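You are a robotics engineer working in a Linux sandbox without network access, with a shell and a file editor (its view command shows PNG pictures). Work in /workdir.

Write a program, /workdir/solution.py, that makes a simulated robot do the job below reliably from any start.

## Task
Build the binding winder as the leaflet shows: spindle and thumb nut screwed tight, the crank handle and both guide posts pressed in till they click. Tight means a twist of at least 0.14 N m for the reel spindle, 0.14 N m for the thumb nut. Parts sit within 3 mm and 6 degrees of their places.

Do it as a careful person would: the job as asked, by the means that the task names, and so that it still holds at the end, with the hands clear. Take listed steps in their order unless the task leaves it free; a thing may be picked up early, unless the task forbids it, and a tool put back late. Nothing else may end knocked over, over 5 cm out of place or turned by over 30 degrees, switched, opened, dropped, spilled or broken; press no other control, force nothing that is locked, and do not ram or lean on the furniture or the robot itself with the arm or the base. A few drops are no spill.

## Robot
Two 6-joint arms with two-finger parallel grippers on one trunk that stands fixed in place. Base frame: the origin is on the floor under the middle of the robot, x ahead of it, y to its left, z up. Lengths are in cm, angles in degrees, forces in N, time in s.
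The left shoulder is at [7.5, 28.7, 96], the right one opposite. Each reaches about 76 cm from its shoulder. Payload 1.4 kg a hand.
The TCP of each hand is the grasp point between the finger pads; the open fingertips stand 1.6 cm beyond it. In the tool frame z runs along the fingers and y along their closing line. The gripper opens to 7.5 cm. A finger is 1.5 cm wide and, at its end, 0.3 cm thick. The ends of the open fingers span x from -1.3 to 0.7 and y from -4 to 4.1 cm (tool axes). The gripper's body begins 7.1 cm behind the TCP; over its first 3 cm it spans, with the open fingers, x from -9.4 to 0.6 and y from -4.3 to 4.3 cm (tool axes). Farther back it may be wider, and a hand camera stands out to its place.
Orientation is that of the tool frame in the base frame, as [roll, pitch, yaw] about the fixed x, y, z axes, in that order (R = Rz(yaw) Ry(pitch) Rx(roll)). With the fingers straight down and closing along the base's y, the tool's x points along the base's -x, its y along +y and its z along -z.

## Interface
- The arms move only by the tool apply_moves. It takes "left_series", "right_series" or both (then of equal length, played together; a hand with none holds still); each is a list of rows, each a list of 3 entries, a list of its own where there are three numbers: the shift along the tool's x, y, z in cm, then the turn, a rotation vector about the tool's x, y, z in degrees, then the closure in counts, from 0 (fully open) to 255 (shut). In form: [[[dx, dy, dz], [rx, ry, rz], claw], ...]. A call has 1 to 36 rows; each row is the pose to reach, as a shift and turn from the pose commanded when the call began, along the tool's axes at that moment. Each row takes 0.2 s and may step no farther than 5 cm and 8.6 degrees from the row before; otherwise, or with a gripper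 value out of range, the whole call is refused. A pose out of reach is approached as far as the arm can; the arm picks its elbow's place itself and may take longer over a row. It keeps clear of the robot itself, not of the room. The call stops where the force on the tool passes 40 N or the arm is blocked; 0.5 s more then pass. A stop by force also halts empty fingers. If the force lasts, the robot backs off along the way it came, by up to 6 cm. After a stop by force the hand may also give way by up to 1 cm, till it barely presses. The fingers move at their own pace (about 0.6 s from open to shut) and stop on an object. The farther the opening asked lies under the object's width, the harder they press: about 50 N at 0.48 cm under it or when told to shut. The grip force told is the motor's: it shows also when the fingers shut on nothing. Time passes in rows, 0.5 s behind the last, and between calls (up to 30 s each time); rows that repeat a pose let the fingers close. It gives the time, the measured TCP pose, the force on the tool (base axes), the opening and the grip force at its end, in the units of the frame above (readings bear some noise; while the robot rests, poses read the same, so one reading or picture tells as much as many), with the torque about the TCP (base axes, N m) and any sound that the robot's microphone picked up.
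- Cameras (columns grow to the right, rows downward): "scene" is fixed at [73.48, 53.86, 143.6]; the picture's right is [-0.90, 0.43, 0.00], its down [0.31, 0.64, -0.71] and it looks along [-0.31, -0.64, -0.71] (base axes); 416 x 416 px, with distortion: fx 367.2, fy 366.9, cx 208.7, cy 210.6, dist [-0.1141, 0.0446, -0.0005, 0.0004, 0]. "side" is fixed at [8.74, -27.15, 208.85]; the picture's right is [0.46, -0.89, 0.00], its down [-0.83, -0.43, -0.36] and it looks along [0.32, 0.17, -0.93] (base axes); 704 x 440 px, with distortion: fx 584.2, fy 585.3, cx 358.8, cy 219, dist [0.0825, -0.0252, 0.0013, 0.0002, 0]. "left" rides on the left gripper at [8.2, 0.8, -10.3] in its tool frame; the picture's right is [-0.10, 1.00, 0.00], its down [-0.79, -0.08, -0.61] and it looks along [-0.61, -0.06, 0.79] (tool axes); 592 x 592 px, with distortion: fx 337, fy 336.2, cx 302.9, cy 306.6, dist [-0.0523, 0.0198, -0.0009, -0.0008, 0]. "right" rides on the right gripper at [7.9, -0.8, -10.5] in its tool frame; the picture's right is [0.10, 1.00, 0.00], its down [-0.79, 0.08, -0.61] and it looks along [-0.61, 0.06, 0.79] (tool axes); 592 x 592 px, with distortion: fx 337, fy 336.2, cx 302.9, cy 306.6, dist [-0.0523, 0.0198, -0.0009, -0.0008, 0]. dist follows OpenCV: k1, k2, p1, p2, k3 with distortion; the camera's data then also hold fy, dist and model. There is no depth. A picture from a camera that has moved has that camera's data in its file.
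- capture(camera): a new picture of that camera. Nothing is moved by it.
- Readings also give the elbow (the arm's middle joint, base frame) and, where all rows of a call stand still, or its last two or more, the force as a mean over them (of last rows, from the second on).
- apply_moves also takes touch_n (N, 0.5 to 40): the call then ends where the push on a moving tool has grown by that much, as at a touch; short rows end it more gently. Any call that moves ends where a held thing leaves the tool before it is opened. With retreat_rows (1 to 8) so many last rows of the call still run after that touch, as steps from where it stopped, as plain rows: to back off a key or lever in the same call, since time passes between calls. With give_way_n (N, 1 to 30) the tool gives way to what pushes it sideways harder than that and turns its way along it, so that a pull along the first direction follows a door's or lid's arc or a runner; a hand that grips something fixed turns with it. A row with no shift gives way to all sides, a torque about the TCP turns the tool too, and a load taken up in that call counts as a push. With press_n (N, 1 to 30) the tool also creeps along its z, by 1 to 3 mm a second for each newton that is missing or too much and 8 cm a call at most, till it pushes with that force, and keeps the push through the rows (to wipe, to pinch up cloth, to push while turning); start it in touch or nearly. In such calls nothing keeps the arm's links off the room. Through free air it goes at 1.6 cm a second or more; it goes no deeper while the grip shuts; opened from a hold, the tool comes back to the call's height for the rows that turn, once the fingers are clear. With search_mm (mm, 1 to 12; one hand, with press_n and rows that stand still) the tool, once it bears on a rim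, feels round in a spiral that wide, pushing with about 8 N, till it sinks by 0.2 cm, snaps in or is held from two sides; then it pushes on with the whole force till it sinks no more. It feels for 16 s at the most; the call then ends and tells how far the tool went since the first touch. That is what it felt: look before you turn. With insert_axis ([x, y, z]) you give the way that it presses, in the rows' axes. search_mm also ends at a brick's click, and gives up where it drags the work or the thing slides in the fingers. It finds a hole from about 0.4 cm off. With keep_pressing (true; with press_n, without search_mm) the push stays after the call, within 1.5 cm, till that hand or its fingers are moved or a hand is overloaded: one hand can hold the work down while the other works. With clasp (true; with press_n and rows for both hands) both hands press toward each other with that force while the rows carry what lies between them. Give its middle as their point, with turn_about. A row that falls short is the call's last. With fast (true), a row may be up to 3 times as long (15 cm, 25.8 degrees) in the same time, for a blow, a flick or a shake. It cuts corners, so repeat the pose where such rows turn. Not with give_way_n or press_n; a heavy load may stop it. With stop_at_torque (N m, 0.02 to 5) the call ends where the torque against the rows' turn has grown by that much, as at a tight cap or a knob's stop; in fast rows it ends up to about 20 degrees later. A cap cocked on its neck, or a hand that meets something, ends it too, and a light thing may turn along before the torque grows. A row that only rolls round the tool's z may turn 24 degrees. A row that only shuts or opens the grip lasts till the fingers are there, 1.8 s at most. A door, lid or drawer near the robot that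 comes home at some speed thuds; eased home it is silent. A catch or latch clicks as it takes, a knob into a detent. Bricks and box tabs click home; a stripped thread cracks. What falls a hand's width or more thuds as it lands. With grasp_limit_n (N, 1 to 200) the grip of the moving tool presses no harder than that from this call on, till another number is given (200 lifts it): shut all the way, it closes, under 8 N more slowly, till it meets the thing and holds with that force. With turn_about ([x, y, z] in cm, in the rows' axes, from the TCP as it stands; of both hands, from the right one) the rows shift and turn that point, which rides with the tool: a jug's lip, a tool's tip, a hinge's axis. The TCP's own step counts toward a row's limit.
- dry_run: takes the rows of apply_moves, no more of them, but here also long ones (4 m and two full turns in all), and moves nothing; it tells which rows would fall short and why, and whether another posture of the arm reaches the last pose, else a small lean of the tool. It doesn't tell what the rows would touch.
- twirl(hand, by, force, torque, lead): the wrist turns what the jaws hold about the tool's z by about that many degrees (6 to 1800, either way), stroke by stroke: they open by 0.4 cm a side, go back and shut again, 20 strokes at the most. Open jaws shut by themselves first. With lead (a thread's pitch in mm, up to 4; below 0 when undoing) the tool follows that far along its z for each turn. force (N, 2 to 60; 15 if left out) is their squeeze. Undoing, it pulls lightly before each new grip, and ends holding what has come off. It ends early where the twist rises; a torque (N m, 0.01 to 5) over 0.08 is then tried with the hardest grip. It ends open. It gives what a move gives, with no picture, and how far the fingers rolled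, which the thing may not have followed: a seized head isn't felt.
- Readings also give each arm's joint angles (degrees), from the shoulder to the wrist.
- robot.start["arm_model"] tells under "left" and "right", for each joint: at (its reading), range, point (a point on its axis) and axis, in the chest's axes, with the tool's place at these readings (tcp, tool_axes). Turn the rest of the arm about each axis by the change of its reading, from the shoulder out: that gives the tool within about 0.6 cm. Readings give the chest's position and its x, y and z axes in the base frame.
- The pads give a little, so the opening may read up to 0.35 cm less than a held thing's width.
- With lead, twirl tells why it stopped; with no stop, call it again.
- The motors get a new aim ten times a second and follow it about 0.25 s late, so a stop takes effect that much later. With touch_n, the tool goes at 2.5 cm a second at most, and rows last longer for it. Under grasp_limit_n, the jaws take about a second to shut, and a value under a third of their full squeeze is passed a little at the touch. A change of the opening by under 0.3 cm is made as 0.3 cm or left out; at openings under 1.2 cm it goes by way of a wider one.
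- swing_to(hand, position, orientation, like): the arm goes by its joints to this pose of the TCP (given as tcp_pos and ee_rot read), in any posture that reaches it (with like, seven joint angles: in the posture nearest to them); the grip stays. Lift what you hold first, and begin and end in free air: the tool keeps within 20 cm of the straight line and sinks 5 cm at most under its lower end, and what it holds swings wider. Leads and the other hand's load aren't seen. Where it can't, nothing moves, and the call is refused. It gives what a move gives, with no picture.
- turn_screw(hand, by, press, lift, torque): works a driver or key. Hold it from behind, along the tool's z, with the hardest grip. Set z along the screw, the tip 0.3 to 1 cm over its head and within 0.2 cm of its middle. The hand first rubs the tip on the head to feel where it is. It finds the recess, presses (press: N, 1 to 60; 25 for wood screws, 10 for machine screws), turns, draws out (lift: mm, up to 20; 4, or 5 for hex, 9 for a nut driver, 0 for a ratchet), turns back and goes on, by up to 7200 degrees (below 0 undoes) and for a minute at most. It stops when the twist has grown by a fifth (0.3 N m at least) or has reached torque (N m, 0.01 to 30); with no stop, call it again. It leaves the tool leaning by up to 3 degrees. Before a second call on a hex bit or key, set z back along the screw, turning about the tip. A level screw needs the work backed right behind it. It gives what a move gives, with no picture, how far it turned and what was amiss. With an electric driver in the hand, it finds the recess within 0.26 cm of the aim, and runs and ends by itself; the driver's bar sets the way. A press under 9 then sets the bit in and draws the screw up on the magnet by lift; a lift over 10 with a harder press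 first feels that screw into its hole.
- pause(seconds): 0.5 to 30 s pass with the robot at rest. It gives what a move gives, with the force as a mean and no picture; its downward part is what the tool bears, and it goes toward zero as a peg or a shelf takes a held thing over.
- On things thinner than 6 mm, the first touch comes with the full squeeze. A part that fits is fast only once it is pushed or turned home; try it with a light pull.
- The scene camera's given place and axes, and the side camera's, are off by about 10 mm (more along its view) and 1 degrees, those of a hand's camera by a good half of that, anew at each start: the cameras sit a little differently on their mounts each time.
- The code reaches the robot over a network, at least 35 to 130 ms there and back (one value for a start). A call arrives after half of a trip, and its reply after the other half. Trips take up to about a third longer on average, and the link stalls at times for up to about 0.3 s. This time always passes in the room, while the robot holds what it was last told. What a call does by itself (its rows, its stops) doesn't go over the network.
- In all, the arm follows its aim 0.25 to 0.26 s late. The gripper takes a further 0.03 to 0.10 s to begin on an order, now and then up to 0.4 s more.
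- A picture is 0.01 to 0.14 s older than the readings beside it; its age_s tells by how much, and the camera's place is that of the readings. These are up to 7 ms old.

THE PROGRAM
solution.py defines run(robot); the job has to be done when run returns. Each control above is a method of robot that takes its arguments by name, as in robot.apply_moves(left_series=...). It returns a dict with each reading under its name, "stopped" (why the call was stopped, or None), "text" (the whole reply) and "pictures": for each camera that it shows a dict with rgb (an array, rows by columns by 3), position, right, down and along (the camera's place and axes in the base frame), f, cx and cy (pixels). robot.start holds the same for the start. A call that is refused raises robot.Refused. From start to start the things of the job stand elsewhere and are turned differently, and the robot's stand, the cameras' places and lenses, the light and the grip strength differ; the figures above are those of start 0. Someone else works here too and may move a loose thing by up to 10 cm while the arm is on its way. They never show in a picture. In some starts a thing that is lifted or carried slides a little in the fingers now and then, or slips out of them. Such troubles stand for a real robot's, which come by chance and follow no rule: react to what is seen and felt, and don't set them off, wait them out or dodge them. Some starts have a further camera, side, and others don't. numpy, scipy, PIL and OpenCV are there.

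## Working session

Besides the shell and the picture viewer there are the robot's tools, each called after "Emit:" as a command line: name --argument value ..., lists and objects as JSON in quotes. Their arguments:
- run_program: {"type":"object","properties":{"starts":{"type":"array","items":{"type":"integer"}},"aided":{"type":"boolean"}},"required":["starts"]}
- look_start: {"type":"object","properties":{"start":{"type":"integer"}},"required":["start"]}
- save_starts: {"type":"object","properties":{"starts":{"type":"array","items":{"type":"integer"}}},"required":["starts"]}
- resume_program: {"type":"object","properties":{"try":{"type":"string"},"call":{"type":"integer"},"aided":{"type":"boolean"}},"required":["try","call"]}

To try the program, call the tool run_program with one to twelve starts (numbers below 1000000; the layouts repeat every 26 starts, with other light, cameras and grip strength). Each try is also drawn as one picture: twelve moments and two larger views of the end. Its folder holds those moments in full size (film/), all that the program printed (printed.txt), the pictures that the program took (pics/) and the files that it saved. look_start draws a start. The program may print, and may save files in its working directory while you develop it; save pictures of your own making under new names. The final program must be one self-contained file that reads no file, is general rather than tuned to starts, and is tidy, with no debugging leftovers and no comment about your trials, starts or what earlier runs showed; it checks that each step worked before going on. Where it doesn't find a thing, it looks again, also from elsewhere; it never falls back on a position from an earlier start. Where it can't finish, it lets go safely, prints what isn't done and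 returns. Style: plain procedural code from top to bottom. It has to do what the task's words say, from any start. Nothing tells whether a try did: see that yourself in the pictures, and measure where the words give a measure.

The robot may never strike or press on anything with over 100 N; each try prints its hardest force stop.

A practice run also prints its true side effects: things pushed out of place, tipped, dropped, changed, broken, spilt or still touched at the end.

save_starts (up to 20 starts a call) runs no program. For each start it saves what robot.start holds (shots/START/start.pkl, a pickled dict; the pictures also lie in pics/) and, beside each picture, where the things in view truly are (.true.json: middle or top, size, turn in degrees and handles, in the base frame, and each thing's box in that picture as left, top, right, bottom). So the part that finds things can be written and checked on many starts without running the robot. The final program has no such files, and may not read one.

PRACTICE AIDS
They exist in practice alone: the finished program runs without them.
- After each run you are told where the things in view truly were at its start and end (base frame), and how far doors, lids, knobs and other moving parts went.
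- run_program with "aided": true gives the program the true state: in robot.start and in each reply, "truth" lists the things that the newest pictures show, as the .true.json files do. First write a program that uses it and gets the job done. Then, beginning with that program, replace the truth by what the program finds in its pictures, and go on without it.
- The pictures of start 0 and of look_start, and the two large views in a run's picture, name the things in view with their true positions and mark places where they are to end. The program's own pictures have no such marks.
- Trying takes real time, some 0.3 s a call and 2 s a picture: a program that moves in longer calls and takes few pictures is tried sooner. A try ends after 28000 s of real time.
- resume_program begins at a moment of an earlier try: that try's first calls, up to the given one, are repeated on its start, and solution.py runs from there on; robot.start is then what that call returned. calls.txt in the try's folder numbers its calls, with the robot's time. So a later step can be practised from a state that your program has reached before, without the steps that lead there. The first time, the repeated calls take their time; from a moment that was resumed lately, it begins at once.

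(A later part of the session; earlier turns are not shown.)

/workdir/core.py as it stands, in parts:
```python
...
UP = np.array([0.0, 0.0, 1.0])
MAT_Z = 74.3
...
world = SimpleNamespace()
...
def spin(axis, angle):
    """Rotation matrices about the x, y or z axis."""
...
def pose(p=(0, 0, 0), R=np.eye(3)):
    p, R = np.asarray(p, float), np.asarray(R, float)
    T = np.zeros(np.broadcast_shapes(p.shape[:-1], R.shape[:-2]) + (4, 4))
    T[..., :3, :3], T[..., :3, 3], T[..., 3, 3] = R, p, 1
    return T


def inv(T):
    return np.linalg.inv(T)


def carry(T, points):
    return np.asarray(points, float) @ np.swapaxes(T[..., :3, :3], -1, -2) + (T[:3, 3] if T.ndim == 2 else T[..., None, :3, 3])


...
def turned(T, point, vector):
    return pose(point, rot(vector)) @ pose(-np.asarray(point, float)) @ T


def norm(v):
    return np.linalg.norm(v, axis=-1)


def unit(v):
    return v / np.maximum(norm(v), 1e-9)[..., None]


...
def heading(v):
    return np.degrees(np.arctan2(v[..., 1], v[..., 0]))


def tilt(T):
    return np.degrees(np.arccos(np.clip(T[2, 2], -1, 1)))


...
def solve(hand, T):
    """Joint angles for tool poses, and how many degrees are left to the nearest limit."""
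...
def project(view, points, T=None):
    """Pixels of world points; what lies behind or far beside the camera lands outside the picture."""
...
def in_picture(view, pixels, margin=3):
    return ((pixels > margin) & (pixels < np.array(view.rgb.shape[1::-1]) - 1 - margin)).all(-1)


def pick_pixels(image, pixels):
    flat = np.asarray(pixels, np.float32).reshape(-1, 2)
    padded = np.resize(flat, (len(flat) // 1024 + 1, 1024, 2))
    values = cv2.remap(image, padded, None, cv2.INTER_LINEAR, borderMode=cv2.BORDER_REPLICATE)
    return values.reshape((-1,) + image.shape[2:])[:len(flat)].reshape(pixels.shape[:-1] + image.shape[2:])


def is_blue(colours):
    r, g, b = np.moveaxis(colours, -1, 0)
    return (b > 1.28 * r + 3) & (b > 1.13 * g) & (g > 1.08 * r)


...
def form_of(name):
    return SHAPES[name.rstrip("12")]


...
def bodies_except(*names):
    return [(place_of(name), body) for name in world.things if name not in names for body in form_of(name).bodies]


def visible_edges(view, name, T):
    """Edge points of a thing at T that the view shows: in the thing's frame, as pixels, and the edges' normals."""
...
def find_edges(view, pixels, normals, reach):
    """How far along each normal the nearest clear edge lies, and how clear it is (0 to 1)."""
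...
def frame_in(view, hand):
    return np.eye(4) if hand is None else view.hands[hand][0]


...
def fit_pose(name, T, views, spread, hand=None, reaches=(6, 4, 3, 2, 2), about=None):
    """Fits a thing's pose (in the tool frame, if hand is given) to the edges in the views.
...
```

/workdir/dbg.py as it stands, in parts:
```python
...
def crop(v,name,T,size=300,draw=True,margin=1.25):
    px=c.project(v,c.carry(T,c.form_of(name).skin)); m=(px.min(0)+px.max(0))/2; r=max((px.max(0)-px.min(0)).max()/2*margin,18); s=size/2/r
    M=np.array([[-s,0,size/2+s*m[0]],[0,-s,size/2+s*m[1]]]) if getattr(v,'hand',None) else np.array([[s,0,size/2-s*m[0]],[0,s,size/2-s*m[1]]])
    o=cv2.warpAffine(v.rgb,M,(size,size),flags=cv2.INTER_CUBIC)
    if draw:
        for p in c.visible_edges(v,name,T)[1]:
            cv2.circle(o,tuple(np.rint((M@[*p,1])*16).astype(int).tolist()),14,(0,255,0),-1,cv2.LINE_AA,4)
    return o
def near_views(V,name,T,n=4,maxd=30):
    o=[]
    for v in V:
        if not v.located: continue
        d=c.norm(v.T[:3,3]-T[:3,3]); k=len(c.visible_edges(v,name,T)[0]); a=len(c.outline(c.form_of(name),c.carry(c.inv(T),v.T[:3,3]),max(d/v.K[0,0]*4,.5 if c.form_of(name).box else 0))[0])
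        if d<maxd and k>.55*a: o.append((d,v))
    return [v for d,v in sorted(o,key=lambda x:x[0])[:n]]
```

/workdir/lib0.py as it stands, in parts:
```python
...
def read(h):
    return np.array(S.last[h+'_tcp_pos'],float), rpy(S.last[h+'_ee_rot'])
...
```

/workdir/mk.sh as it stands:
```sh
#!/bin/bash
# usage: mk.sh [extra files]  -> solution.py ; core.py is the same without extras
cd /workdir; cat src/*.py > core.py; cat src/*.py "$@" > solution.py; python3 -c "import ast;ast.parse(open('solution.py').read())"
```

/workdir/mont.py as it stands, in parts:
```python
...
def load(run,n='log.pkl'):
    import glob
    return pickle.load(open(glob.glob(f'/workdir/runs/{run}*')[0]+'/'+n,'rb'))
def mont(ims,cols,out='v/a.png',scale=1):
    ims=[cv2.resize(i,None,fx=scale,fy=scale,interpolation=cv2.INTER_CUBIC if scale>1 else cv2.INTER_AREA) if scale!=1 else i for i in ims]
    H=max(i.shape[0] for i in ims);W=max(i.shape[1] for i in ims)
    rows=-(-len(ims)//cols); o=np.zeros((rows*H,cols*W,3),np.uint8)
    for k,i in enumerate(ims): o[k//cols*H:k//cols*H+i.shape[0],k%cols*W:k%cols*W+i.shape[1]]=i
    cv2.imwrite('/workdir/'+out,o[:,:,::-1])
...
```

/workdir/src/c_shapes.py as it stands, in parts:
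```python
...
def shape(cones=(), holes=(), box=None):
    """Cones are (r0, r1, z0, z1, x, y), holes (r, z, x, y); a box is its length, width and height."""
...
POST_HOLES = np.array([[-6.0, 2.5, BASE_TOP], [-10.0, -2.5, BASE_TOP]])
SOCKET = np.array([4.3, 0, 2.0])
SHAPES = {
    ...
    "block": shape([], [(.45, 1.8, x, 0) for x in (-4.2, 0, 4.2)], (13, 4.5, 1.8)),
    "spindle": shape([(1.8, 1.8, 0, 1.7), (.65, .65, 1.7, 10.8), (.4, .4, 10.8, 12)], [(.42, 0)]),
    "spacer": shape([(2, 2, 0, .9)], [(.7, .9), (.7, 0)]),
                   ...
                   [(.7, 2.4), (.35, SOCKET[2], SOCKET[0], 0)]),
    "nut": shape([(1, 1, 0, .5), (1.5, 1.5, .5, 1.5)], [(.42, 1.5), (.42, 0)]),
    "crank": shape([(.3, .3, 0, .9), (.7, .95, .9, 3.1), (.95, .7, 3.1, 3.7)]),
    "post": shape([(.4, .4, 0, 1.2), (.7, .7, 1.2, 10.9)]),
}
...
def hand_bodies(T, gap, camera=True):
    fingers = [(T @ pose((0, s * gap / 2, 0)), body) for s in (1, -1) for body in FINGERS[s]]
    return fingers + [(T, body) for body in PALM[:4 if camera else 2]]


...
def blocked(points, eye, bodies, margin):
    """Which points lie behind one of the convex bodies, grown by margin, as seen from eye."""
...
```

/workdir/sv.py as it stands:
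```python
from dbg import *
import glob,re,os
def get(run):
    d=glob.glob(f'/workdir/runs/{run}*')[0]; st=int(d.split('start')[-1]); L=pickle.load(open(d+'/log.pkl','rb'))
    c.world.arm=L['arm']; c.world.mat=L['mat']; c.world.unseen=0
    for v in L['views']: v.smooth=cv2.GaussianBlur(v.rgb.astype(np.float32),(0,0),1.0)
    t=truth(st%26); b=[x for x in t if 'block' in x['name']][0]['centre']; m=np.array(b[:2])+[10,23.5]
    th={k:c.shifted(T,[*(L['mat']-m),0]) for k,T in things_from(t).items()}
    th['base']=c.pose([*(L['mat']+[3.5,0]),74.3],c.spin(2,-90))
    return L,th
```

```bash
cd /workdir && python3 - <<'E'
s=open('src/g_survey.py').read()
add='''

# For each thing: its colour, the height at which to look for it, and its size there.
LOOKS = {"base": ("wood", 2.5, (26, 13.6)), "block": ("wood", 1.6, (13, 4.5)), "teal": ("teal", .3, (11.2,)),
         "cream": ("cream", 1.0, (11.2,)), "roll": ("pink", 3.0, (5.6,)), "spacer": ("red", .6, (4,)),
         "nut": ("brass", 1.0, (3,)), "spindle": ("black", 1.6, (3.4, 1.9)), "crank": ("black", .9, (2.8, 1.8)),
         "post": ("steel", .7, (9.6, 1.4))}


def colour_of(view, kind):
    """Where the picture shows that colour, once the mat has been given its usual blue."""
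    sample = view.smooth[::4, ::4].reshape(-1, 3)
    blue = is_blue(sample)
    r, g, b = np.moveaxis(view.smooth * ([60, 85, 130] / np.median(sample[blue], axis=0) if blue.sum() > 50 else 1) + 1, -1, 0)
    green, blue = g / r, b / r
    grey = (np.abs(green - 1.06) < .15) & (np.abs(blue - 1.15) < .3)
    return {"wood": (green > .7) & (green < .93) & (blue > .5) & (blue < green - .08), "teal": (green > 1.5) & (b < 1.25 * g),
            "cream": grey & (r > 175), "pink": (green > .42) & (green < .88) & (blue > green - .02), "red": (green < .48) & (blue < .55),
            "brass": (green > .62) & (green < .98) & (blue < .48), "black": (blue < 1.55) & (green > .85) & (g < 72),
            "steel": grey & (r > 55) & (r < 140)}[kind]


def unexplained(view, name):
    """The pixels that show neither a hand nor another known thing."""
    free = np.ones(view.rgb.shape[:2], np.uint8)
    hands = [b for hand, (S, gap) in view.hands.items() for b in hand_bodies(S, gap, hand != view.hand)]
    for T, body in hands + bodies_except(name):
        points = carry(T, body.points)
        pixels = project(view, points[(points - view.T[:3, 3]) @ view.T[:3, 2] > 1])
        if len(pixels) > 2:
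            cv2.fillConvexPoly(free, cv2.convexHull(np.rint(pixels).astype(np.int32)), 0)
    return cv2.erode(free, np.ones((5, 5), np.uint8))


def votes_for(name, kind, points, views):
    """The share of the views in which each point has that colour."""
    hits, seen = 0, .4
    for view in views:
        pixels = project(view, points)
        weight = in_picture(view, pixels) * pick_pixels(unexplained(view, name), pixels) / (1 + (norm(points - view.T[:3, 3]) / 50) ** 4)
        hits, seen = hits + weight * pick_pixels(colour_of(view, kind).astype(np.float32), pixels), seen + weight
    return hits / seen


def best_patch(name, views):
    """Where on the table the thing's colour fills its outline best, and how that is turned."""
    kind, height, size = LOOKS[name.rstrip("12")]
    x, y = np.meshgrid(np.arange(-23, 24, .25) + world.mat[0], np.arange(-47, 47, .25) + world.mat[1], indexing="ij")
    votes = votes_for(name, kind, np.stack([x, y, 0 * x + MAT_Z + height], -1), views).astype(np.float32)
    span = np.arange(-int(2 * size[0]) - 10, int(2 * size[0]) + 11) * .25
    cells = np.stack(np.meshgrid(span, span, indexing="ij"), -1)
    best = (0, None, 0)
    for yaw in np.arange(-90, 90, 5.0) if len(size) == 2 else [0]:
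        outside = (np.abs(cells @ spin(2, yaw)[:2, :2]) - np.divide(size, 2)).max(-1) if len(size) == 2 else norm(cells) - size[0] / 2
        inner, rim = outside < 0, (outside > .3) & (outside < 1.5)
        score = cv2.filter2D(votes, -1, (inner / inner.sum() - .8 * rim / rim.sum()).astype(np.float32))
        k = np.unravel_index(score.argmax(), score.shape)
        best = max(best, (score[k], np.array([x[k], y[k], MAT_Z]), yaw), key=lambda found: found[0])
    return best


def lying(name, spot, yaw):
    """A thing lying on the mat, its axis toward yaw, its stoutest place over the spot."""
    slope, along, height = {"spindle": (97.5, .85, 1.8), "crank": (84, 2.3, .9), "post": (90, 6, .7)}[name.rstrip("12")]
    return pose([spot[0], spot[1], MAT_Z + height], spin(2, yaw) @ spin(1, slope)) @ pose((0, 0, -along))


def guesses(name, views):
    """Rough poses of a thing on the table, from its colour."""
    score, spot, yaw = best_patch(name, views)
    if score < .2:
        return []
    if name == "spindle":
        yaws = np.arange(0, 360, 3.0)
        shafts = np.array([carry(lying(name, spot, a), np.outer(np.arange(3, 11.5, .5), UP)) for a in yaws])
        steel = votes_for(name, "steel", shafts, views).mean(1)
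        return [lying(name, spot, yaws[np.argmax(steel + np.roll(steel, 1) + np.roll(steel, -1))]), pose(spot)]
    if name in ("crank", "post1", "post2"):
        return [lying(name, spot, yaw + turn) for turn in ((0, 180, 25, 205, -25, 155) if name == "crank" else (0, 180))]
    return [pose(spot, spin(2, yaw + turn)) for turn in ((0, 180) if name == "base" else (0,))]


def nearest_views(views, point, count):
    shown = [v for v in views if in_picture(v, project(v, point), 15) and not blocked(point[None], v.T[:3, 3], hand_bodies(*v.hands[v.hand], False), .3)[0]]
    return sorted(shown, key=lambda v: norm(v.T[:3, 3] - point))[:count]


def middle_of(name, T):
    return carry(T, form_of(name).top / 2 * UP)


def settle_fit(name, T, views, loose=1.0):
    """Fits a thing that rests somewhere near T. Returns its pose and the share of its outline that was found."""
    views = nearest_views(views, middle_of(name, T), 6)
    upright = tilt(T) < 30
    spread = [.5, .5, 4 * loose, loose / 2, loose / 2, .1] if upright else [6, 6, 12 * loose, loose / 2, loose / 2, .15]
    T, share, _ = fit_pose(name, T, views, spread)
    if name == "cream":
        turns = T @ pose(R=spin(2, np.arange(0, 360, 4.0)))
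        T, share, _ = fit_pose(name, turns[np.argmax(socket_scores(turns, views))], views, spread, reaches=(3, 2, 2))
    return T, share


def socket_scores(turns, views):
    """How much darker than the disc the cream flange is where its socket's hole would be."""
    score = np.zeros(len(turns))
    for view in views:
        pixels = project(view, carry(turns, SOCKET[None])[:, 0])
        light = pick_pixels(view.smooth, pixels).sum(-1)
        shown = in_picture(view, pixels) & (pick_pixels(unexplained(view, "cream"), pixels) > 0)
        if shown.any():
            score += shown * np.clip(1 - light / np.median(light[shown]), -.05, .4)
    return score


def find_in(name, views):
    """Finds a thing in the views. Tells whether it did."""
    if name.startswith("post") and "block" in world.things:
        taken = [world.things[other][:3, 3] for other in ("post1", "post2") if other != name and other in world.things]
        starts = [T for T in world.things["block"] @ pose(BLOCK_SEATS) if all(norm(T[:3, 3] - p) > 1 for p in taken)]
        T, share = max((settle_fit(name, T, views, .2) for T in starts), key=lambda fit: fit[1])
        if share > .5:
            world.things[name] = T
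            return True
    T, share = max((settle_fit(name, T, views) for T in guesses(name, views)), key=lambda fit: fit[1], default=(None, 0))
    if share > .4:
        world.things[name] = T
    world.share = share
    return share > .4
'''
open('src/g_survey.py','w').write(s+add)
s=open('src/c_shapes.py').read()
s=s.replace("SOCKET = np.array(","BLOCK_SEATS = np.array([[x, 0, .6] for x in (-4.2, 0, 4.2)])\nSOCKET = np.array(")
open('src/c_shapes.py','w').write(s)
E
./mk.sh; cat > t2.py <<'E'
from sv import *
import sys,time
ims=[]
for run in sys.argv[1:]:
    L,th=get(run); c.world.things={}
    for n in('base','block','post1','post2','teal','cream','roll','spacer','nut','spindle','crank'):
        t=time.time(); ok=c.find_in(n,L['views'])
        if not ok: print(n,'NOT FOUND',c.world.share); continue
        T=c.world.things[n]; print(n,'%.2f'%c.world.share,c.middle_of(n,T)-c.middle_of(n,th[n]),'tilt %.1f/%.0f yaw %.1f/%.0f'%(c.tilt(T),c.tilt(th[n]),c.heading(T[:3,0] if c.tilt(T)<30 else T[:3,2]),c.heading(th[n][:3,0])),'%.1fs'%(time.time()-t))
    for n,T in c.world.things.items():
        if n!='post2': ims.append(crop(c.nearest_views(L['views'],c.middle_of(n,T),1)[0],n,T,300))
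mont(ims,5)
E
python3 t2.py 009_start0 009_start9
```

```text
base 0.82 [0.04 0.03 0.09] tilt 0.3/0 yaw -90.0/-90 0.7s
block 0.68 [0.03 0.03 0.01] tilt 0.6/0 yaw -90.0/-90 0.6s
post1 0.68 [ 0.04 -4.18 -0.07] tilt 0.3/0 yaw -90.0/-90 0.1s
post2 0.68 [ 0.03  4.22 -0.07] tilt 0.2/0 yaw -90.0/-90 0.1s
teal 0.72 [ 0.04  0.03 -0.01] tilt 0.1/0 yaw -0.0/157 0.4s
cream 0.61 [-0.01  0.03  0.1 ] tilt 0.1/0 yaw -91.0/-90 0.4s
roll NOT FOUND 0.21559633027522937
spacer 0.86 [0.02 0.02 0.08] tilt 0.1/0 yaw -0.0/157 0.3s
nut 0.62 [ 0.05  0.06 -0.05] tilt 0.1/0 yaw 0.0/-66 0.3s
spindle 0.54 [ 0.32 -0.11 -0.21] tilt 98.6/98 yaw 53.9/-86 0.7s
crank 0.66 [0.1  0.04 0.02] tilt 80.8/84 yaw -175.7/-58 0.7s
base 0.80 [0.05 0.02 0.08] tilt 0.2/0 yaw -90.0/-90 0.5s
block 0.73 [ 0.03  0.02 -0.  ] tilt 0.4/0 yaw -90.0/-90 0.5s
post1 0.73 [ 0.03  0.02 -0.06] tilt 0.2/0 yaw -90.0/-90 0.1s
post2 0.73 [ 0.03  0.02 -0.04] tilt 0.2/0 yaw -90.0/-90 0.1s
teal 0.79 [ 0.06  0.05 -0.03] tilt 0.3/0 yaw 0.0/-74 0.3s
cream 0.65 [0.01 0.01 0.06] tilt 0.1/0 yaw -156.9/-156 0.4s
roll 0.96 [0.02 0.03 0.01] tilt 0.0/0 yaw -0.0/117 0.3s
spacer 0.88 [0.02 0.03 0.08] tilt 0.1/0 yaw -0.0/-103 0.3s
nut 0.66 [ 0.08  0.04 -0.05] tilt 0.1/0 yaw -0.0/-160 0.3s
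spindle 0.43 [ 0.12  0.14 -0.14] tilt 97.7/98 yaw 144.3/-14 0.7s
crank 0.64 [ 0.03 -0.08 -0.04] tilt 85.1/84 yaw 121.3/21 0.6s
```

View /workdir/v/a.png

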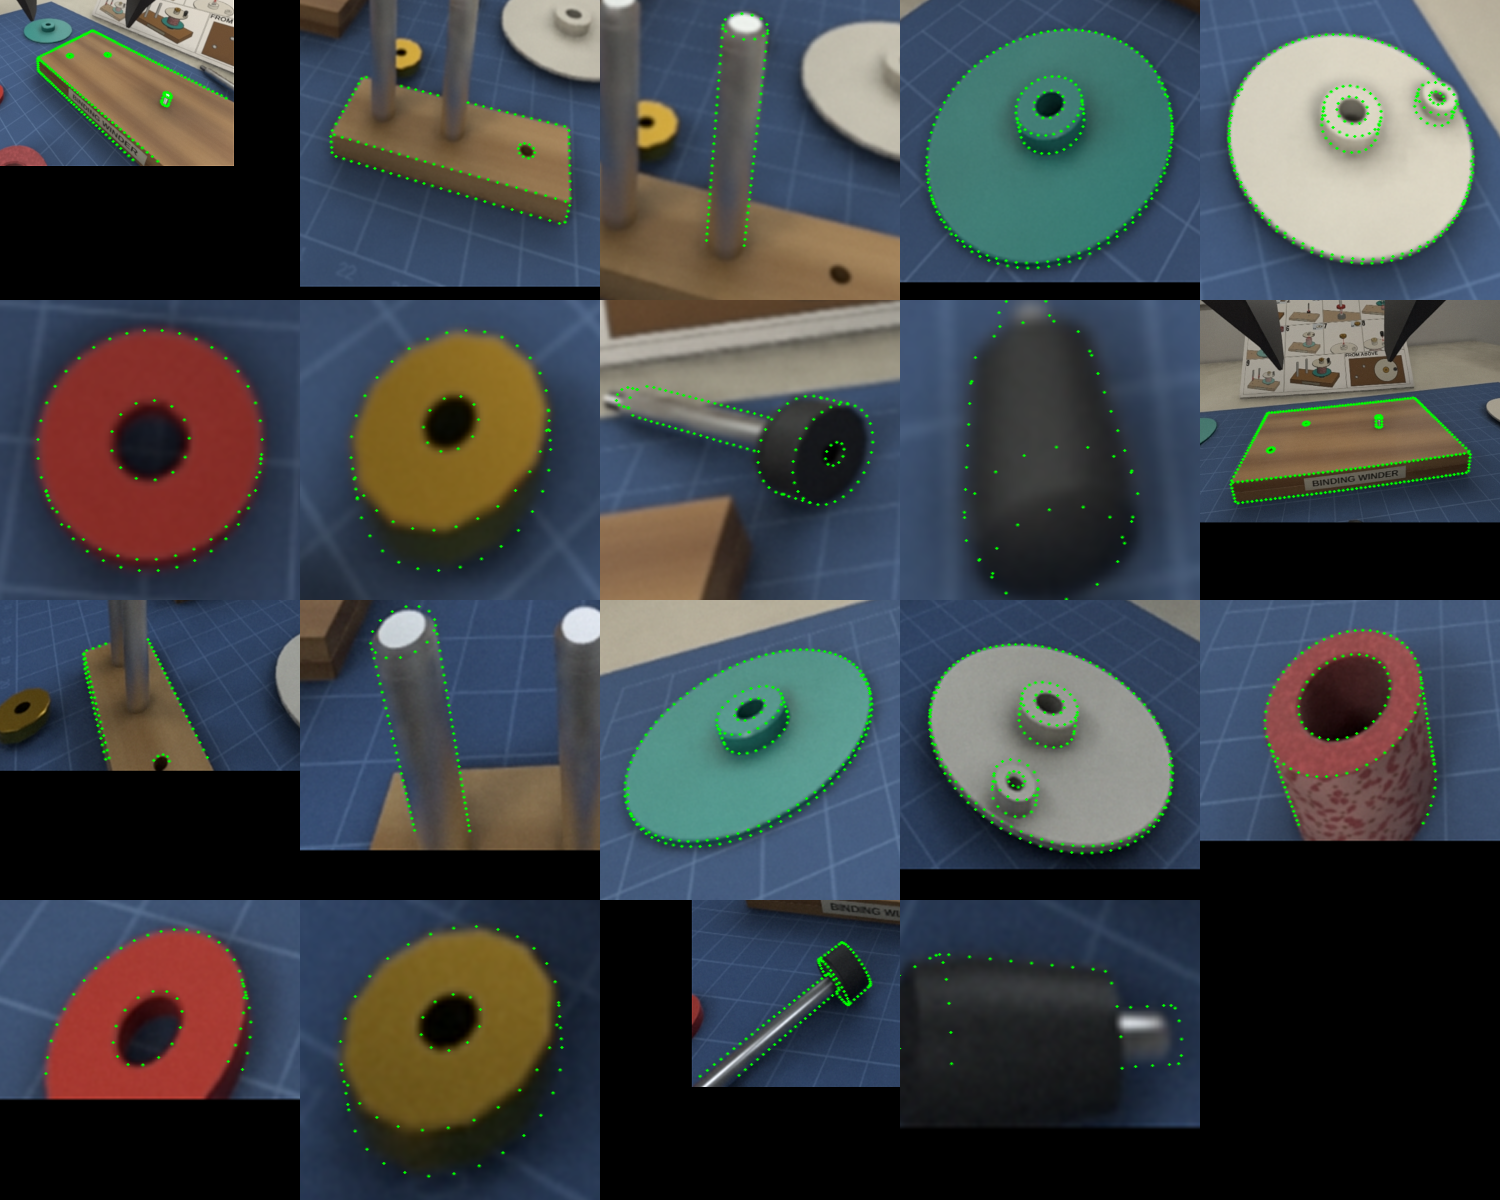

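```bash
cd /workdir && cat > t3.py <<'E'
from sv import *
import sys
V,th=pickle.load(open('v4.pkl','rb')); V=[v for v in V if v.located]
L,_=get('009_start0'); c.world.mat=np.array([43.2,-3]); c.world.things={k:v for k,v in th.items() if k not in('spindle','crank')}
c.world.things['base']=c.pose([46.7,-3,74.3],c.spin(2,-90))
for n in('spindle','crank'): print(c.find_in(n,V[::3]),c.world.share)
ims=[]
for n in sys.argv[1:]:
    T=c.world.things[n]
    vs=near_views(V,n,T,8,40)
    T,sh,_=c.fit_pose(n,T,vs,[6,6,6,.3,.3,.2] if n in('spindle','crank') else [.01,.01,1,.1,.1,.01]); print(n,sh,c.tilt(T),c.middle_of(n,T)); c.world.things[n]=T
    for v in vs[:4]: ims.append(crop(v,n,T,440,margin=1.12))
mont(ims,4)
E
python3 t3.py spindle crank nut post1
```

```text
True 0.40054127198917455
True 0.660759493670886
spindle 0.34575389948006935 97.27682367227298 [ 40.08 -23.05  75.11]
crank 0.6677908937605397 84.86472453013019 [34.82 -3.64 75.15]
nut 0.5584905660377358 7.293645896305198e-05 [31.98  3.31 75.  ]
post1 0.6782884310618067 0.00010203220201623923 [ 33.22 -22.28  80.3 ]
```

View /workdir/v/a.png

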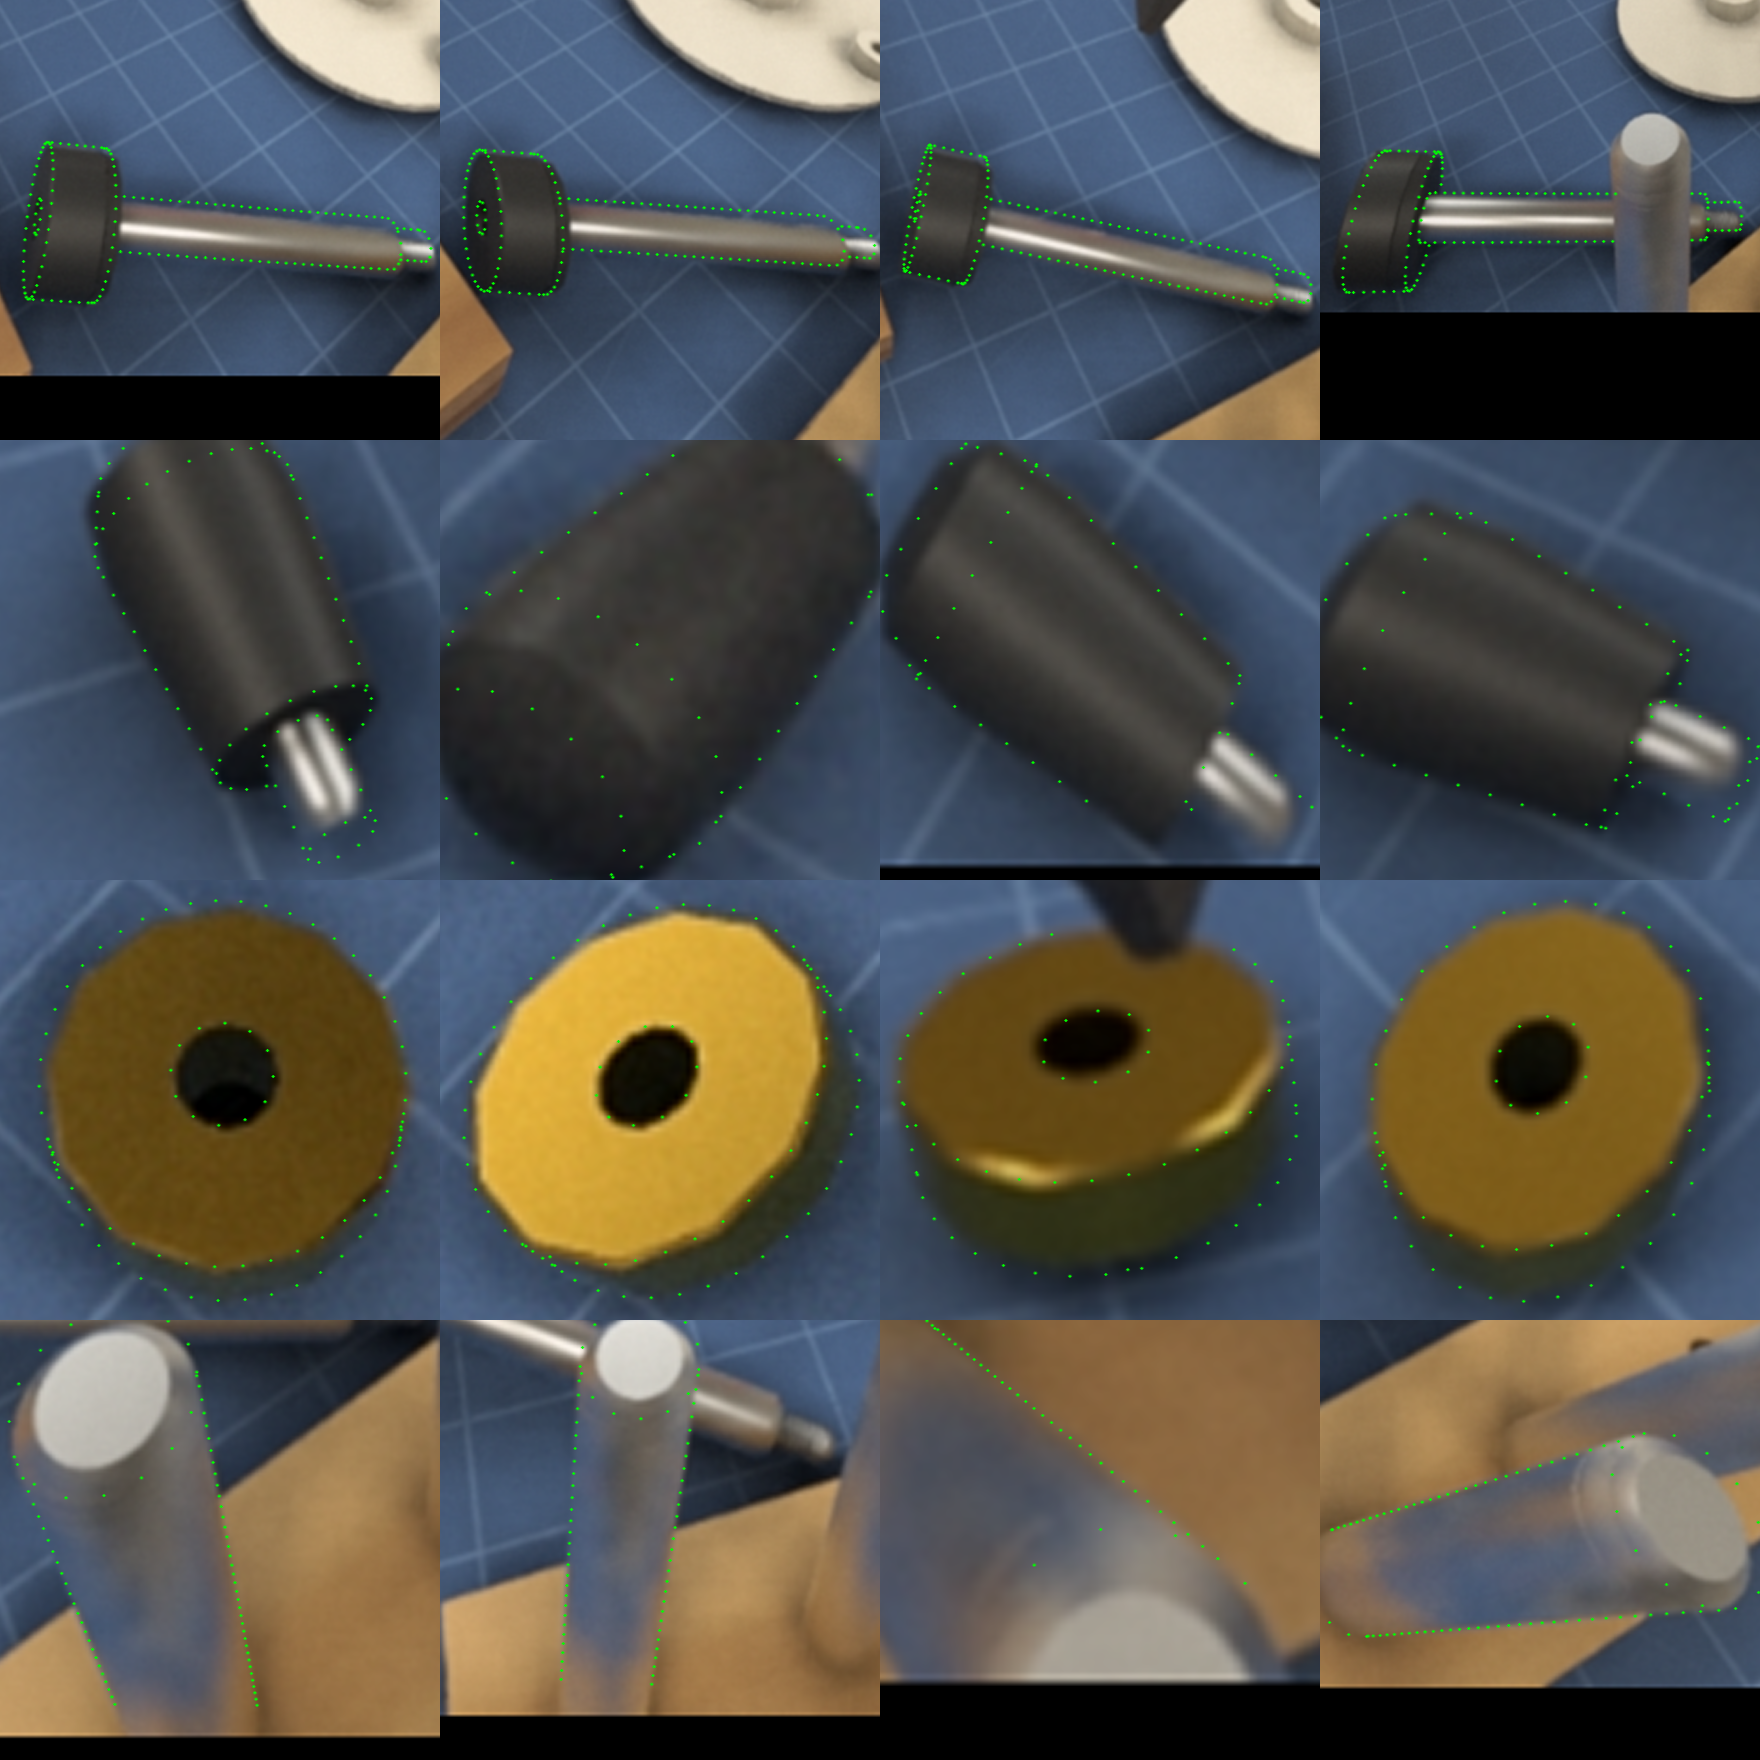

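```bash
cd /workdir && cat > dims.py <<'E'
from sv import *
def dimfit(n,T,vs,hand=None,reach=3):
    f=c.form_of(n); R=np.array(f.rims); rows={}
    for v in vs:
        F=c.frame_in(v,hand)@T
        loc,px,nm=c.visible_edges(v,n,F)
        if not len(loc): continue
        miss,clear=c.find_edges(v,px,nm,reach)
        for p,q,m,e,w in zip(loc,px,nm,miss,clear):
            d=np.hypot(np.hypot(p[0]-R[:,2],p[1]-R[:,3])-R[:,0],p[2]-R[:,1]); k=d.argmin()
            if d[k]<1e-6: key=('rim',)+tuple(R[k]); cx=R[k,2:]
            else:
                ks=[cn for cn in f.cones if cn[2]<p[2]<cn[3] and np.hypot(p[0]-cn[4],p[1]-cn[5])<max(cn[:2])+.01]
                if not ks: continue
                key=('cone',)+ks[0]; cx=np.array(ks[0][4:])
            rad=c.unit(np.r_[p[:2]-cx,0])
            J=[(c.project(v,c.carry(F,p+1e-3*u))-q)@m/1e-3 for u in (rad,c.UP)]
            rows.setdefault(key,[]).append([*J,e,w])
    for key,r in sorted(rows.items()):
        r=np.array(r); x=np.zeros(2)
        for _ in range(8):
            w=r[:,3]/(1+((r[:,2]-r[:,:2]@x)/.8)**2)**2; N=(r[:,:2].T*w)@r[:,:2]+np.eye(2)*25; x=np.linalg.solve(N,r[:,:2].T@(w*r[:,2]))
        print('  ',key[0],np.array(key[1:]),'dr,dz',x.round(3),'sd',np.sqrt(np.diag(np.linalg.inv(N))).round(2),'found %.2f of %d'%(np.mean((r[:,3]>.3)&(abs(r[:,2]-r[:,:2]@x)<1.2)),len(r)))
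if __name__=='__main__':
    import sys
    V,th=pickle.load(open('v4.pkl','rb')); V=[v for v in V if v.located]
    L,_=get('009_start0'); c.world.mat=np.array([43.2,-3]); c.world.things={k:v for k,v in th.items() if k not in('spindle','crank')}
    c.world.things['base']=c.pose([46.7,-3,74.3],c.spin(2,-90))
    for n in('spindle','crank'): c.find_in(n,V[::3])
    for n in sys.argv[1:]:
        T=c.world.things[n]; T[2,3]=74.3 if n not in('spindle','crank','post1','post2') else T[2,3]
        vs=near_views(V,n,T,14,40) if n!='base' else c.nearest_views(V,T[:3,3],25)
        T,sh,_=c.fit_pose(n,T,vs,[6,6,6,.3,.3,.2] if n in('spindle','crank') else [.001,.001,1,.1,.1,.0001]); print(n,len(vs),'%.2f'%sh,'%.1f'%c.tilt(T),T[:3,3]); c.world.things[n]=T
        dimfit(n,T,vs)
E
python3 - <<'E'
s=open('/workdir/src/c_shapes.py').read()
s=s.replace('shape([(1.8, 1.8, 0, 1.7), (.65, .65, 1.7, 10.8), (.4, .4, 10.8, 12)], [(.42, 0)])','shape([(1.8, 1.8, 0, 1.55), (1.8, 1.55, 1.55, 1.8), (.6, .6, 1.8, 10.8), (.33, .33, 10.8, 12)], [(.42, 0)])')
s=s.replace('[(.3, .3, 0, .9), (.7, .95, .9, 3.1), (.95, .7, 3.1, 3.7)]','[(.27, .27, 0, .75), (.7, .95, .75, 3.3), (.95, .6, 3.3, 3.7)]')
s=s.replace('[(.4, .4, 0, 1.2), (.7, .7, 1.2, 10.9)]','[(.4, .4, 0, 1.2), (.7, .7, 1.2, 10.7), (.7, .55, 10.7, 10.9)]')
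s=s.replace('(1.5, 1.5, .5, 1.5)]','(1.46, 1.46, .5, 1.5)]')
open('/workdir/src/c_shapes.py','w').write(s)
E
./mk.sh; python3 dims.py base block spindle crank nut post1 spacer teal cream roll
```

```text
base 25 0.86 0.0 [46.78 -2.98 74.3 ]
   cone [0.4 0.4 2.7 4.1 4.5 0. ] dr,dz [-0.02  0.  ] sd [0.01 0.2 ] found 0.73 of 134
   rim [0.4 2.7 4.5 0. ] dr,dz [-0.01  0.12] sd [0.01 0.02] found 0.85 of 130
   rim [0.4 4.1 4.5 0. ] dr,dz [-0.1  -0.02] sd [0.01 0.01] found 0.97 of 219
   rim [  0.42   2.7  -10.    -2.5 ] dr,dz [-0.05  0.05] sd [0.01 0.01] found 0.98 of 200
   rim [ 0.42  2.7  -6.    2.5 ] dr,dz [-0.07  0.05] sd [0.01 0.01] found 1.00 of 200
block 12 0.85 0.0 [ 33.23 -26.47  74.3 ]
   rim [0.45 1.8  4.2  0.  ] dr,dz [-0.14 -0.03] sd [0.01 0.02] found 1.00 of 113
spindle 14 0.41 97.5 [ 43.07 -17.82  75.94]
   cone [ 0.33  0.33 10.8  12.    0.    0.  ] dr,dz [-0.06  0.  ] sd [0.01 0.2 ] found 0.50 of 80
   cone [ 0.6  0.6  1.8 10.8  0.   0. ] dr,dz [-0.01 -0.  ] sd [0.  0.2] found 0.42 of 704
   cone [1.8  1.55 1.55 1.8  0.   0.  ] dr,dz [0.03 0.03] sd [0.14 0.14] found 0.56 of 52
   cone [1.8  1.8  0.   1.55 0.   0.  ] dr,dz [-0.04 -0.  ] sd [0.01 0.2 ] found 0.46 of 149
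   rim [ 0.33 10.8   0.    0.  ] dr,dz [ 0.   -0.12] sd [0.05 0.03] found 0.50 of 6
   rim [ 0.33 12.    0.    0.  ] dr,dz [ 0.02 -0.06] sd [0.04 0.02] found 0.40 of 63
   rim [0.42 0.   0.   0.  ] dr,dz [0.07 0.05] sd [0.04 0.02] found 0.45 of 40
   rim [0.6 1.8 0.  0. ] dr,dz [0.06 0.01] sd [0.04 0.02] found 0.58 of 59
   rim [ 0.6 10.8  0.   0. ] dr,dz [ 0.07 -0.08] sd [0.03 0.02] found 0.49 of 75
   rim [1.55 1.8  0.   0.  ] dr,dz [0.09 0.  ] sd [0.01 0.01] found 0.51 of 295
   rim [1.8 0.  0.  0. ] dr,dz [ 0.04 -0.02] sd [0.02 0.01] found 0.47 of 315
   rim [1.8  1.55 0.   0.  ] dr,dz [-0.01 -0.04] sd [0.02 0.02] found 0.22 of 283
crank 14 0.69 87.6 [34.93 -5.34 75.06]
   cone [0.27 0.27 0.   0.75 0.   0.  ] dr,dz [-0.02 -0.  ] sd [0.01 0.2 ] found 0.68 of 72
   cone [0.7  0.95 0.75 3.3  0.   0.  ] dr,dz [ 0.03 -0.  ] sd [0.02 0.2 ] found 0.92 of 245
   cone [0.95 0.6  3.3  3.7  0.   0.  ] dr,dz [-0.03 -0.03] sd [0.13 0.15] found 0.97 of 60
   rim [0.27 0.   0.   0.  ] dr,dz [-0.14  0.03] sd [0.02 0.01] found 0.59 of 111
   rim [0.27 0.75 0.   0.  ] dr,dz [-0.03  0.02] sd [0.03 0.02] found 0.89 of 45
   rim [0.6 3.7 0.  0. ] dr,dz [-0.03 -0.09] sd [0.02 0.01] found 0.78 of 113
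   rim [0.7  0.75 0.   0.  ] dr,dz [-0.01 -0.01] sd [0.01 0.01] found 0.88 of 147
   rim [0.95 3.3  0.   0.  ] dr,dz [-0.03  0.03] sd [0.01 0.01] found 0.81 of 150
nut 14 0.82 0.0 [31.93  3.33 74.3 ]
   cone [1.46 1.46 0.5  1.5  0.   0.  ] dr,dz [-0.02  0.  ] sd [0.01 0.2 ] found 0.87 of 102
   rim [0.42 1.5  0.   0.  ] dr,dz [-0.06  0.  ] sd [0.01 0.01] found 1.00 of 143
   rim [1. 0. 0. 0.] dr,dz [-0.    0.04] sd [0.13 0.15] found 1.00 of 9
   rim [1.46 0.5  0.   0.  ] dr,dz [-0.03  0.01] sd [0.01 0.02] found 0.74 of 206
   rim [1.46 1.5  0.   0.  ] dr,dz [-0.   -0.09] sd [0.   0.01] found 0.98 of 397
post1 14 0.72 0.0 [ 33.22 -22.28  74.85]
   cone [ 0.7   0.55 10.7  10.9   0.    0.  ] dr,dz [0. 0.] sd [0.12 0.16] found 0.90 of 10
   cone [ 0.7  0.7  1.2 10.7  0.   0. ] dr,dz [-0.  0.] sd [0.  0.2] found 0.79 of 795
   rim [ 0.55 10.9   0.    0.  ] dr,dz [-0.04  0.05] sd [0.   0.01] found 0.90 of 129
   rim [0.7 1.2 0.  0. ] dr,dz [-0.01 -0.06] sd [0.02 0.06] found 0.56 of 84
   rim [ 0.7 10.7  0.   0. ] dr,dz [ 0.01 -0.08] sd [0.01 0.02] found 0.52 of 153
spacer 14 0.85 0.0 [26.04 -0.38 74.3 ]
   cone [2.  2.  0.  0.9 0.  0. ] dr,dz [0. 0.] sd [0.01 0.2 ] found 0.98 of 87
   rim [0.7 0.9 0.  0. ] dr,dz [-0.09 -0.06] sd [0.01 0.01] found 0.99 of 178
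   rim [2. 0. 0. 0.] dr,dz [-0.02  0.03] sd [0.01 0.02] found 0.89 of 247
   rim [2.  0.9 0.  0. ] dr,dz [ 0.01 -0.01] sd [0.   0.01] found 1.00 of 498
teal 13 0.75 0.0 [56.92 28.64 74.3 ]
   cone [1.5  1.5  0.35 1.6  0.   0.  ] dr,dz [-0.06  0.  ] sd [0.02 0.2 ] found 0.45 of 88
   cone [5.6  5.6  0.   0.35 0.   0.  ] dr,dz [-0.03  0.  ] sd [0.01 0.2 ] found 1.00 of 25
   rim [0.7 1.6 0.  0. ] dr,dz [-0.12  0.01] sd [0.01 0.01] found 1.00 of 142
   rim [1.5  0.35 0.   0.  ] dr,dz [0.08 0.03] sd [0.01 0.02] found 0.99 of 161
   rim [1.5 1.6 0.  0. ] dr,dz [-0.06 -0.04] sd [0.01 0.02] found 0.38 of 296
   rim [5.6 0.  0.  0. ] dr,dz [-0.03 -0.06] sd [0.01 0.02] found 0.47 of 512
   rim [5.6  0.35 0.   0.  ] dr,dz [-0.02  0.01] sd [0.   0.01] found 0.98 of 977
cream 14 0.67 0.0 [ 44.52 -34.19  74.3 ]
   cone [0.9  0.9  1.15 2.   4.3  0.  ] dr,dz [ 0.07 -0.  ] sd [0.01 0.2 ] found 0.49 of 85
   cone [1.3  1.3  1.15 2.4  0.   0.  ] dr,dz [ 0.06 -0.  ] sd [0.01 0.2 ] found 0.66 of 114
   cone [5.6  5.6  0.8  1.15 0.   0.  ] dr,dz [ 0.02 -0.  ] sd [0.01 0.2 ] found 1.00 of 29
   rim [0.35 2.   4.3  0.  ] dr,dz [-0.03 -0.11] sd [0.01 0.03] found 0.40 of 131
   rim [0.7 2.4 0.  0. ] dr,dz [-0.12  0.01] sd [0.01 0.01] found 1.00 of 159
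   rim [0.9  1.15 4.3  0.  ] dr,dz [0.06 0.09] sd [0.02 0.04] found 0.54 of 110
   rim [0.9 2.  4.3 0. ] dr,dz [0.03 0.02] sd [0.01 0.03] found 0.41 of 211
   rim [1.3  1.15 0.   0.  ] dr,dz [ 0.06 -0.03] sd [0.02 0.03] found 0.55 of 160
   rim [1.3 2.4 0.  0. ] dr,dz [ 0.08 -0.08] sd [0.01 0.01] found 0.76 of 304
   rim [5.6 0.8 0.  0. ] dr,dz [0.03 0.15] sd [0.   0.01] found 1.00 of 602
   rim [5.6  1.15 0.   0.  ] dr,dz [ 0.04 -0.03] sd [0.   0.01] found 0.93 of 1138
roll 14 0.97 0.0 [34.62 25.53 74.3 ]
   cone [2.8 2.8 0.  5.8 0.  0. ] dr,dz [ 0.02 -0.  ] sd [0.  0.2] found 0.99 of 492
   rim [1.65 5.8  0.   0.  ] dr,dz [-0.02 -0.06] sd [0.   0.01] found 1.00 of 448
   rim [2.8 0.  0.  0. ] dr,dz [0.01 0.04] sd [0.01 0.02] found 0.99 of 292
   rim [2.8 5.8 0.  0. ] dr,dz [0.01 0.01] sd [0.   0.01] found 0.95 of 732
```

```bash
cd /workdir && cat > t3.py <<'E'
from dims import *
V,th=pickle.load(open('v4.pkl','rb'))
L,_=get('009_start0'); c.world.mat=np.array([43.2,-3]); c.world.things={k:v for k,v in th.items() if k not in('spindle','crank')}
c.world.things['base']=c.pose([46.7,-3,74.3],c.spin(2,-90))
n='spindle'; c.find_in(n,[v for v in V[:60] if v.located][::2]); T0=c.world.things[n]
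ims=[]
for vs in (V[:60],V[60:]):
    vs=near_views(vs,n,T0,8,40); T,sh,_=c.fit_pose(n,T0,vs,[6,6,6,.3,.3,.2]); print(len(vs),sh,c.tilt(T),c.heading(T[:3,2]),T[:3,3]); dimfit(n,T,vs)
    ims+=[crop(v,n,T,440,margin=1.12) for v in vs[:4]]
mont(ims,4)
E
python3 t3.py
```

```text
8 0.523407521105142 98.70280478749568 -121.06546112557358 [ 42.82 -17.76  76.35]
   cone [ 0.33  0.33 10.8  12.    0.    0.  ] dr,dz [-0.01  0.  ] sd [0.01 0.2 ] found 0.58 of 48
   cone [ 0.6  0.6  1.8 10.8  0.   0. ] dr,dz [-0.01 -0.  ] sd [0.  0.2] found 0.67 of 424
   cone [1.8  1.55 1.55 1.8  0.   0.  ] dr,dz [0.01 0.01] sd [0.14 0.14] found 0.62 of 32
   cone [1.8  1.8  0.   1.55 0.   0.  ] dr,dz [-0.03  0.  ] sd [0.01 0.2 ] found 0.52 of 91
   rim [ 0.33 12.    0.    0.  ] dr,dz [ 0.   -0.05] sd [0.03 0.03] found 0.66 of 35
   rim [0.42 0.   0.   0.  ] dr,dz [-0.1   0.03] sd [0.04 0.02] found 0.68 of 40
   rim [0.6 1.8 0.  0. ] dr,dz [-0.03  0.02] sd [0.04 0.02] found 0.70 of 27
   rim [ 0.6 10.8  0.   0. ] dr,dz [-0.1  -0.08] sd [0.03 0.03] found 0.69 of 45
   rim [1.55 1.8  0.   0.  ] dr,dz [0.03 0.01] sd [0.02 0.01] found 0.67 of 169
   rim [1.8 0.  0.  0. ] dr,dz [-0.06 -0.03] sd [0.02 0.01] found 0.59 of 223
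   rim [1.8  1.55 0.   0.  ] dr,dz [-0.05  0.02] sd [0.02 0.02] found 0.16 of 169
3 0.5227765726681128 96.12029764423686 -122.29347633482264 [ 42.96 -17.74  76.03]
   cone [ 0.33  0.33 10.8  12.    0.    0.  ] dr,dz [-0.02 -0.  ] sd [0.01 0.2 ] found 0.96 of 23
   cone [ 0.6  0.6  1.8 10.8  0.   0. ] dr,dz [-0.02 -0.  ] sd [0.01 0.2 ] found 0.53 of 167
   cone [1.8  1.55 1.55 1.8  0.   0.  ] dr,dz [0.01 0.01] sd [0.14 0.14] found 0.88 of 8
   cone [1.8  1.8  0.   1.55 0.   0.  ] dr,dz [-0.03 -0.  ] sd [0.02 0.2 ] found 0.59 of 27
   rim [ 0.33 10.8   0.    0.  ] dr,dz [ 0.04 -0.09] sd [0.04 0.02] found 0.75 of 12
   rim [ 0.33 12.    0.    0.  ] dr,dz [-0.14 -0.07] sd [0.05 0.02] found 0.82 of 22
   rim [0.6 1.8 0.  0. ] dr,dz [-0.01 -0.02] sd [0.07 0.04] found 0.53 of 17
   rim [ 0.6 10.8  0.   0. ] dr,dz [-0.14 -0.07] sd [0.05 0.02] found 0.64 of 25
   rim [1.55 1.8  0.   0.  ] dr,dz [0.02 0.02] sd [0.02 0.02] found 0.77 of 64
   rim [1.8 0.  0.  0. ] dr,dz [0.01 0.01] sd [0.05 0.02] found 0.77 of 43
   rim [1.8  1.55 0.   0.  ] dr,dz [ 0.02 -0.02] sd [0.04 0.04] found 0.17 of 53
```

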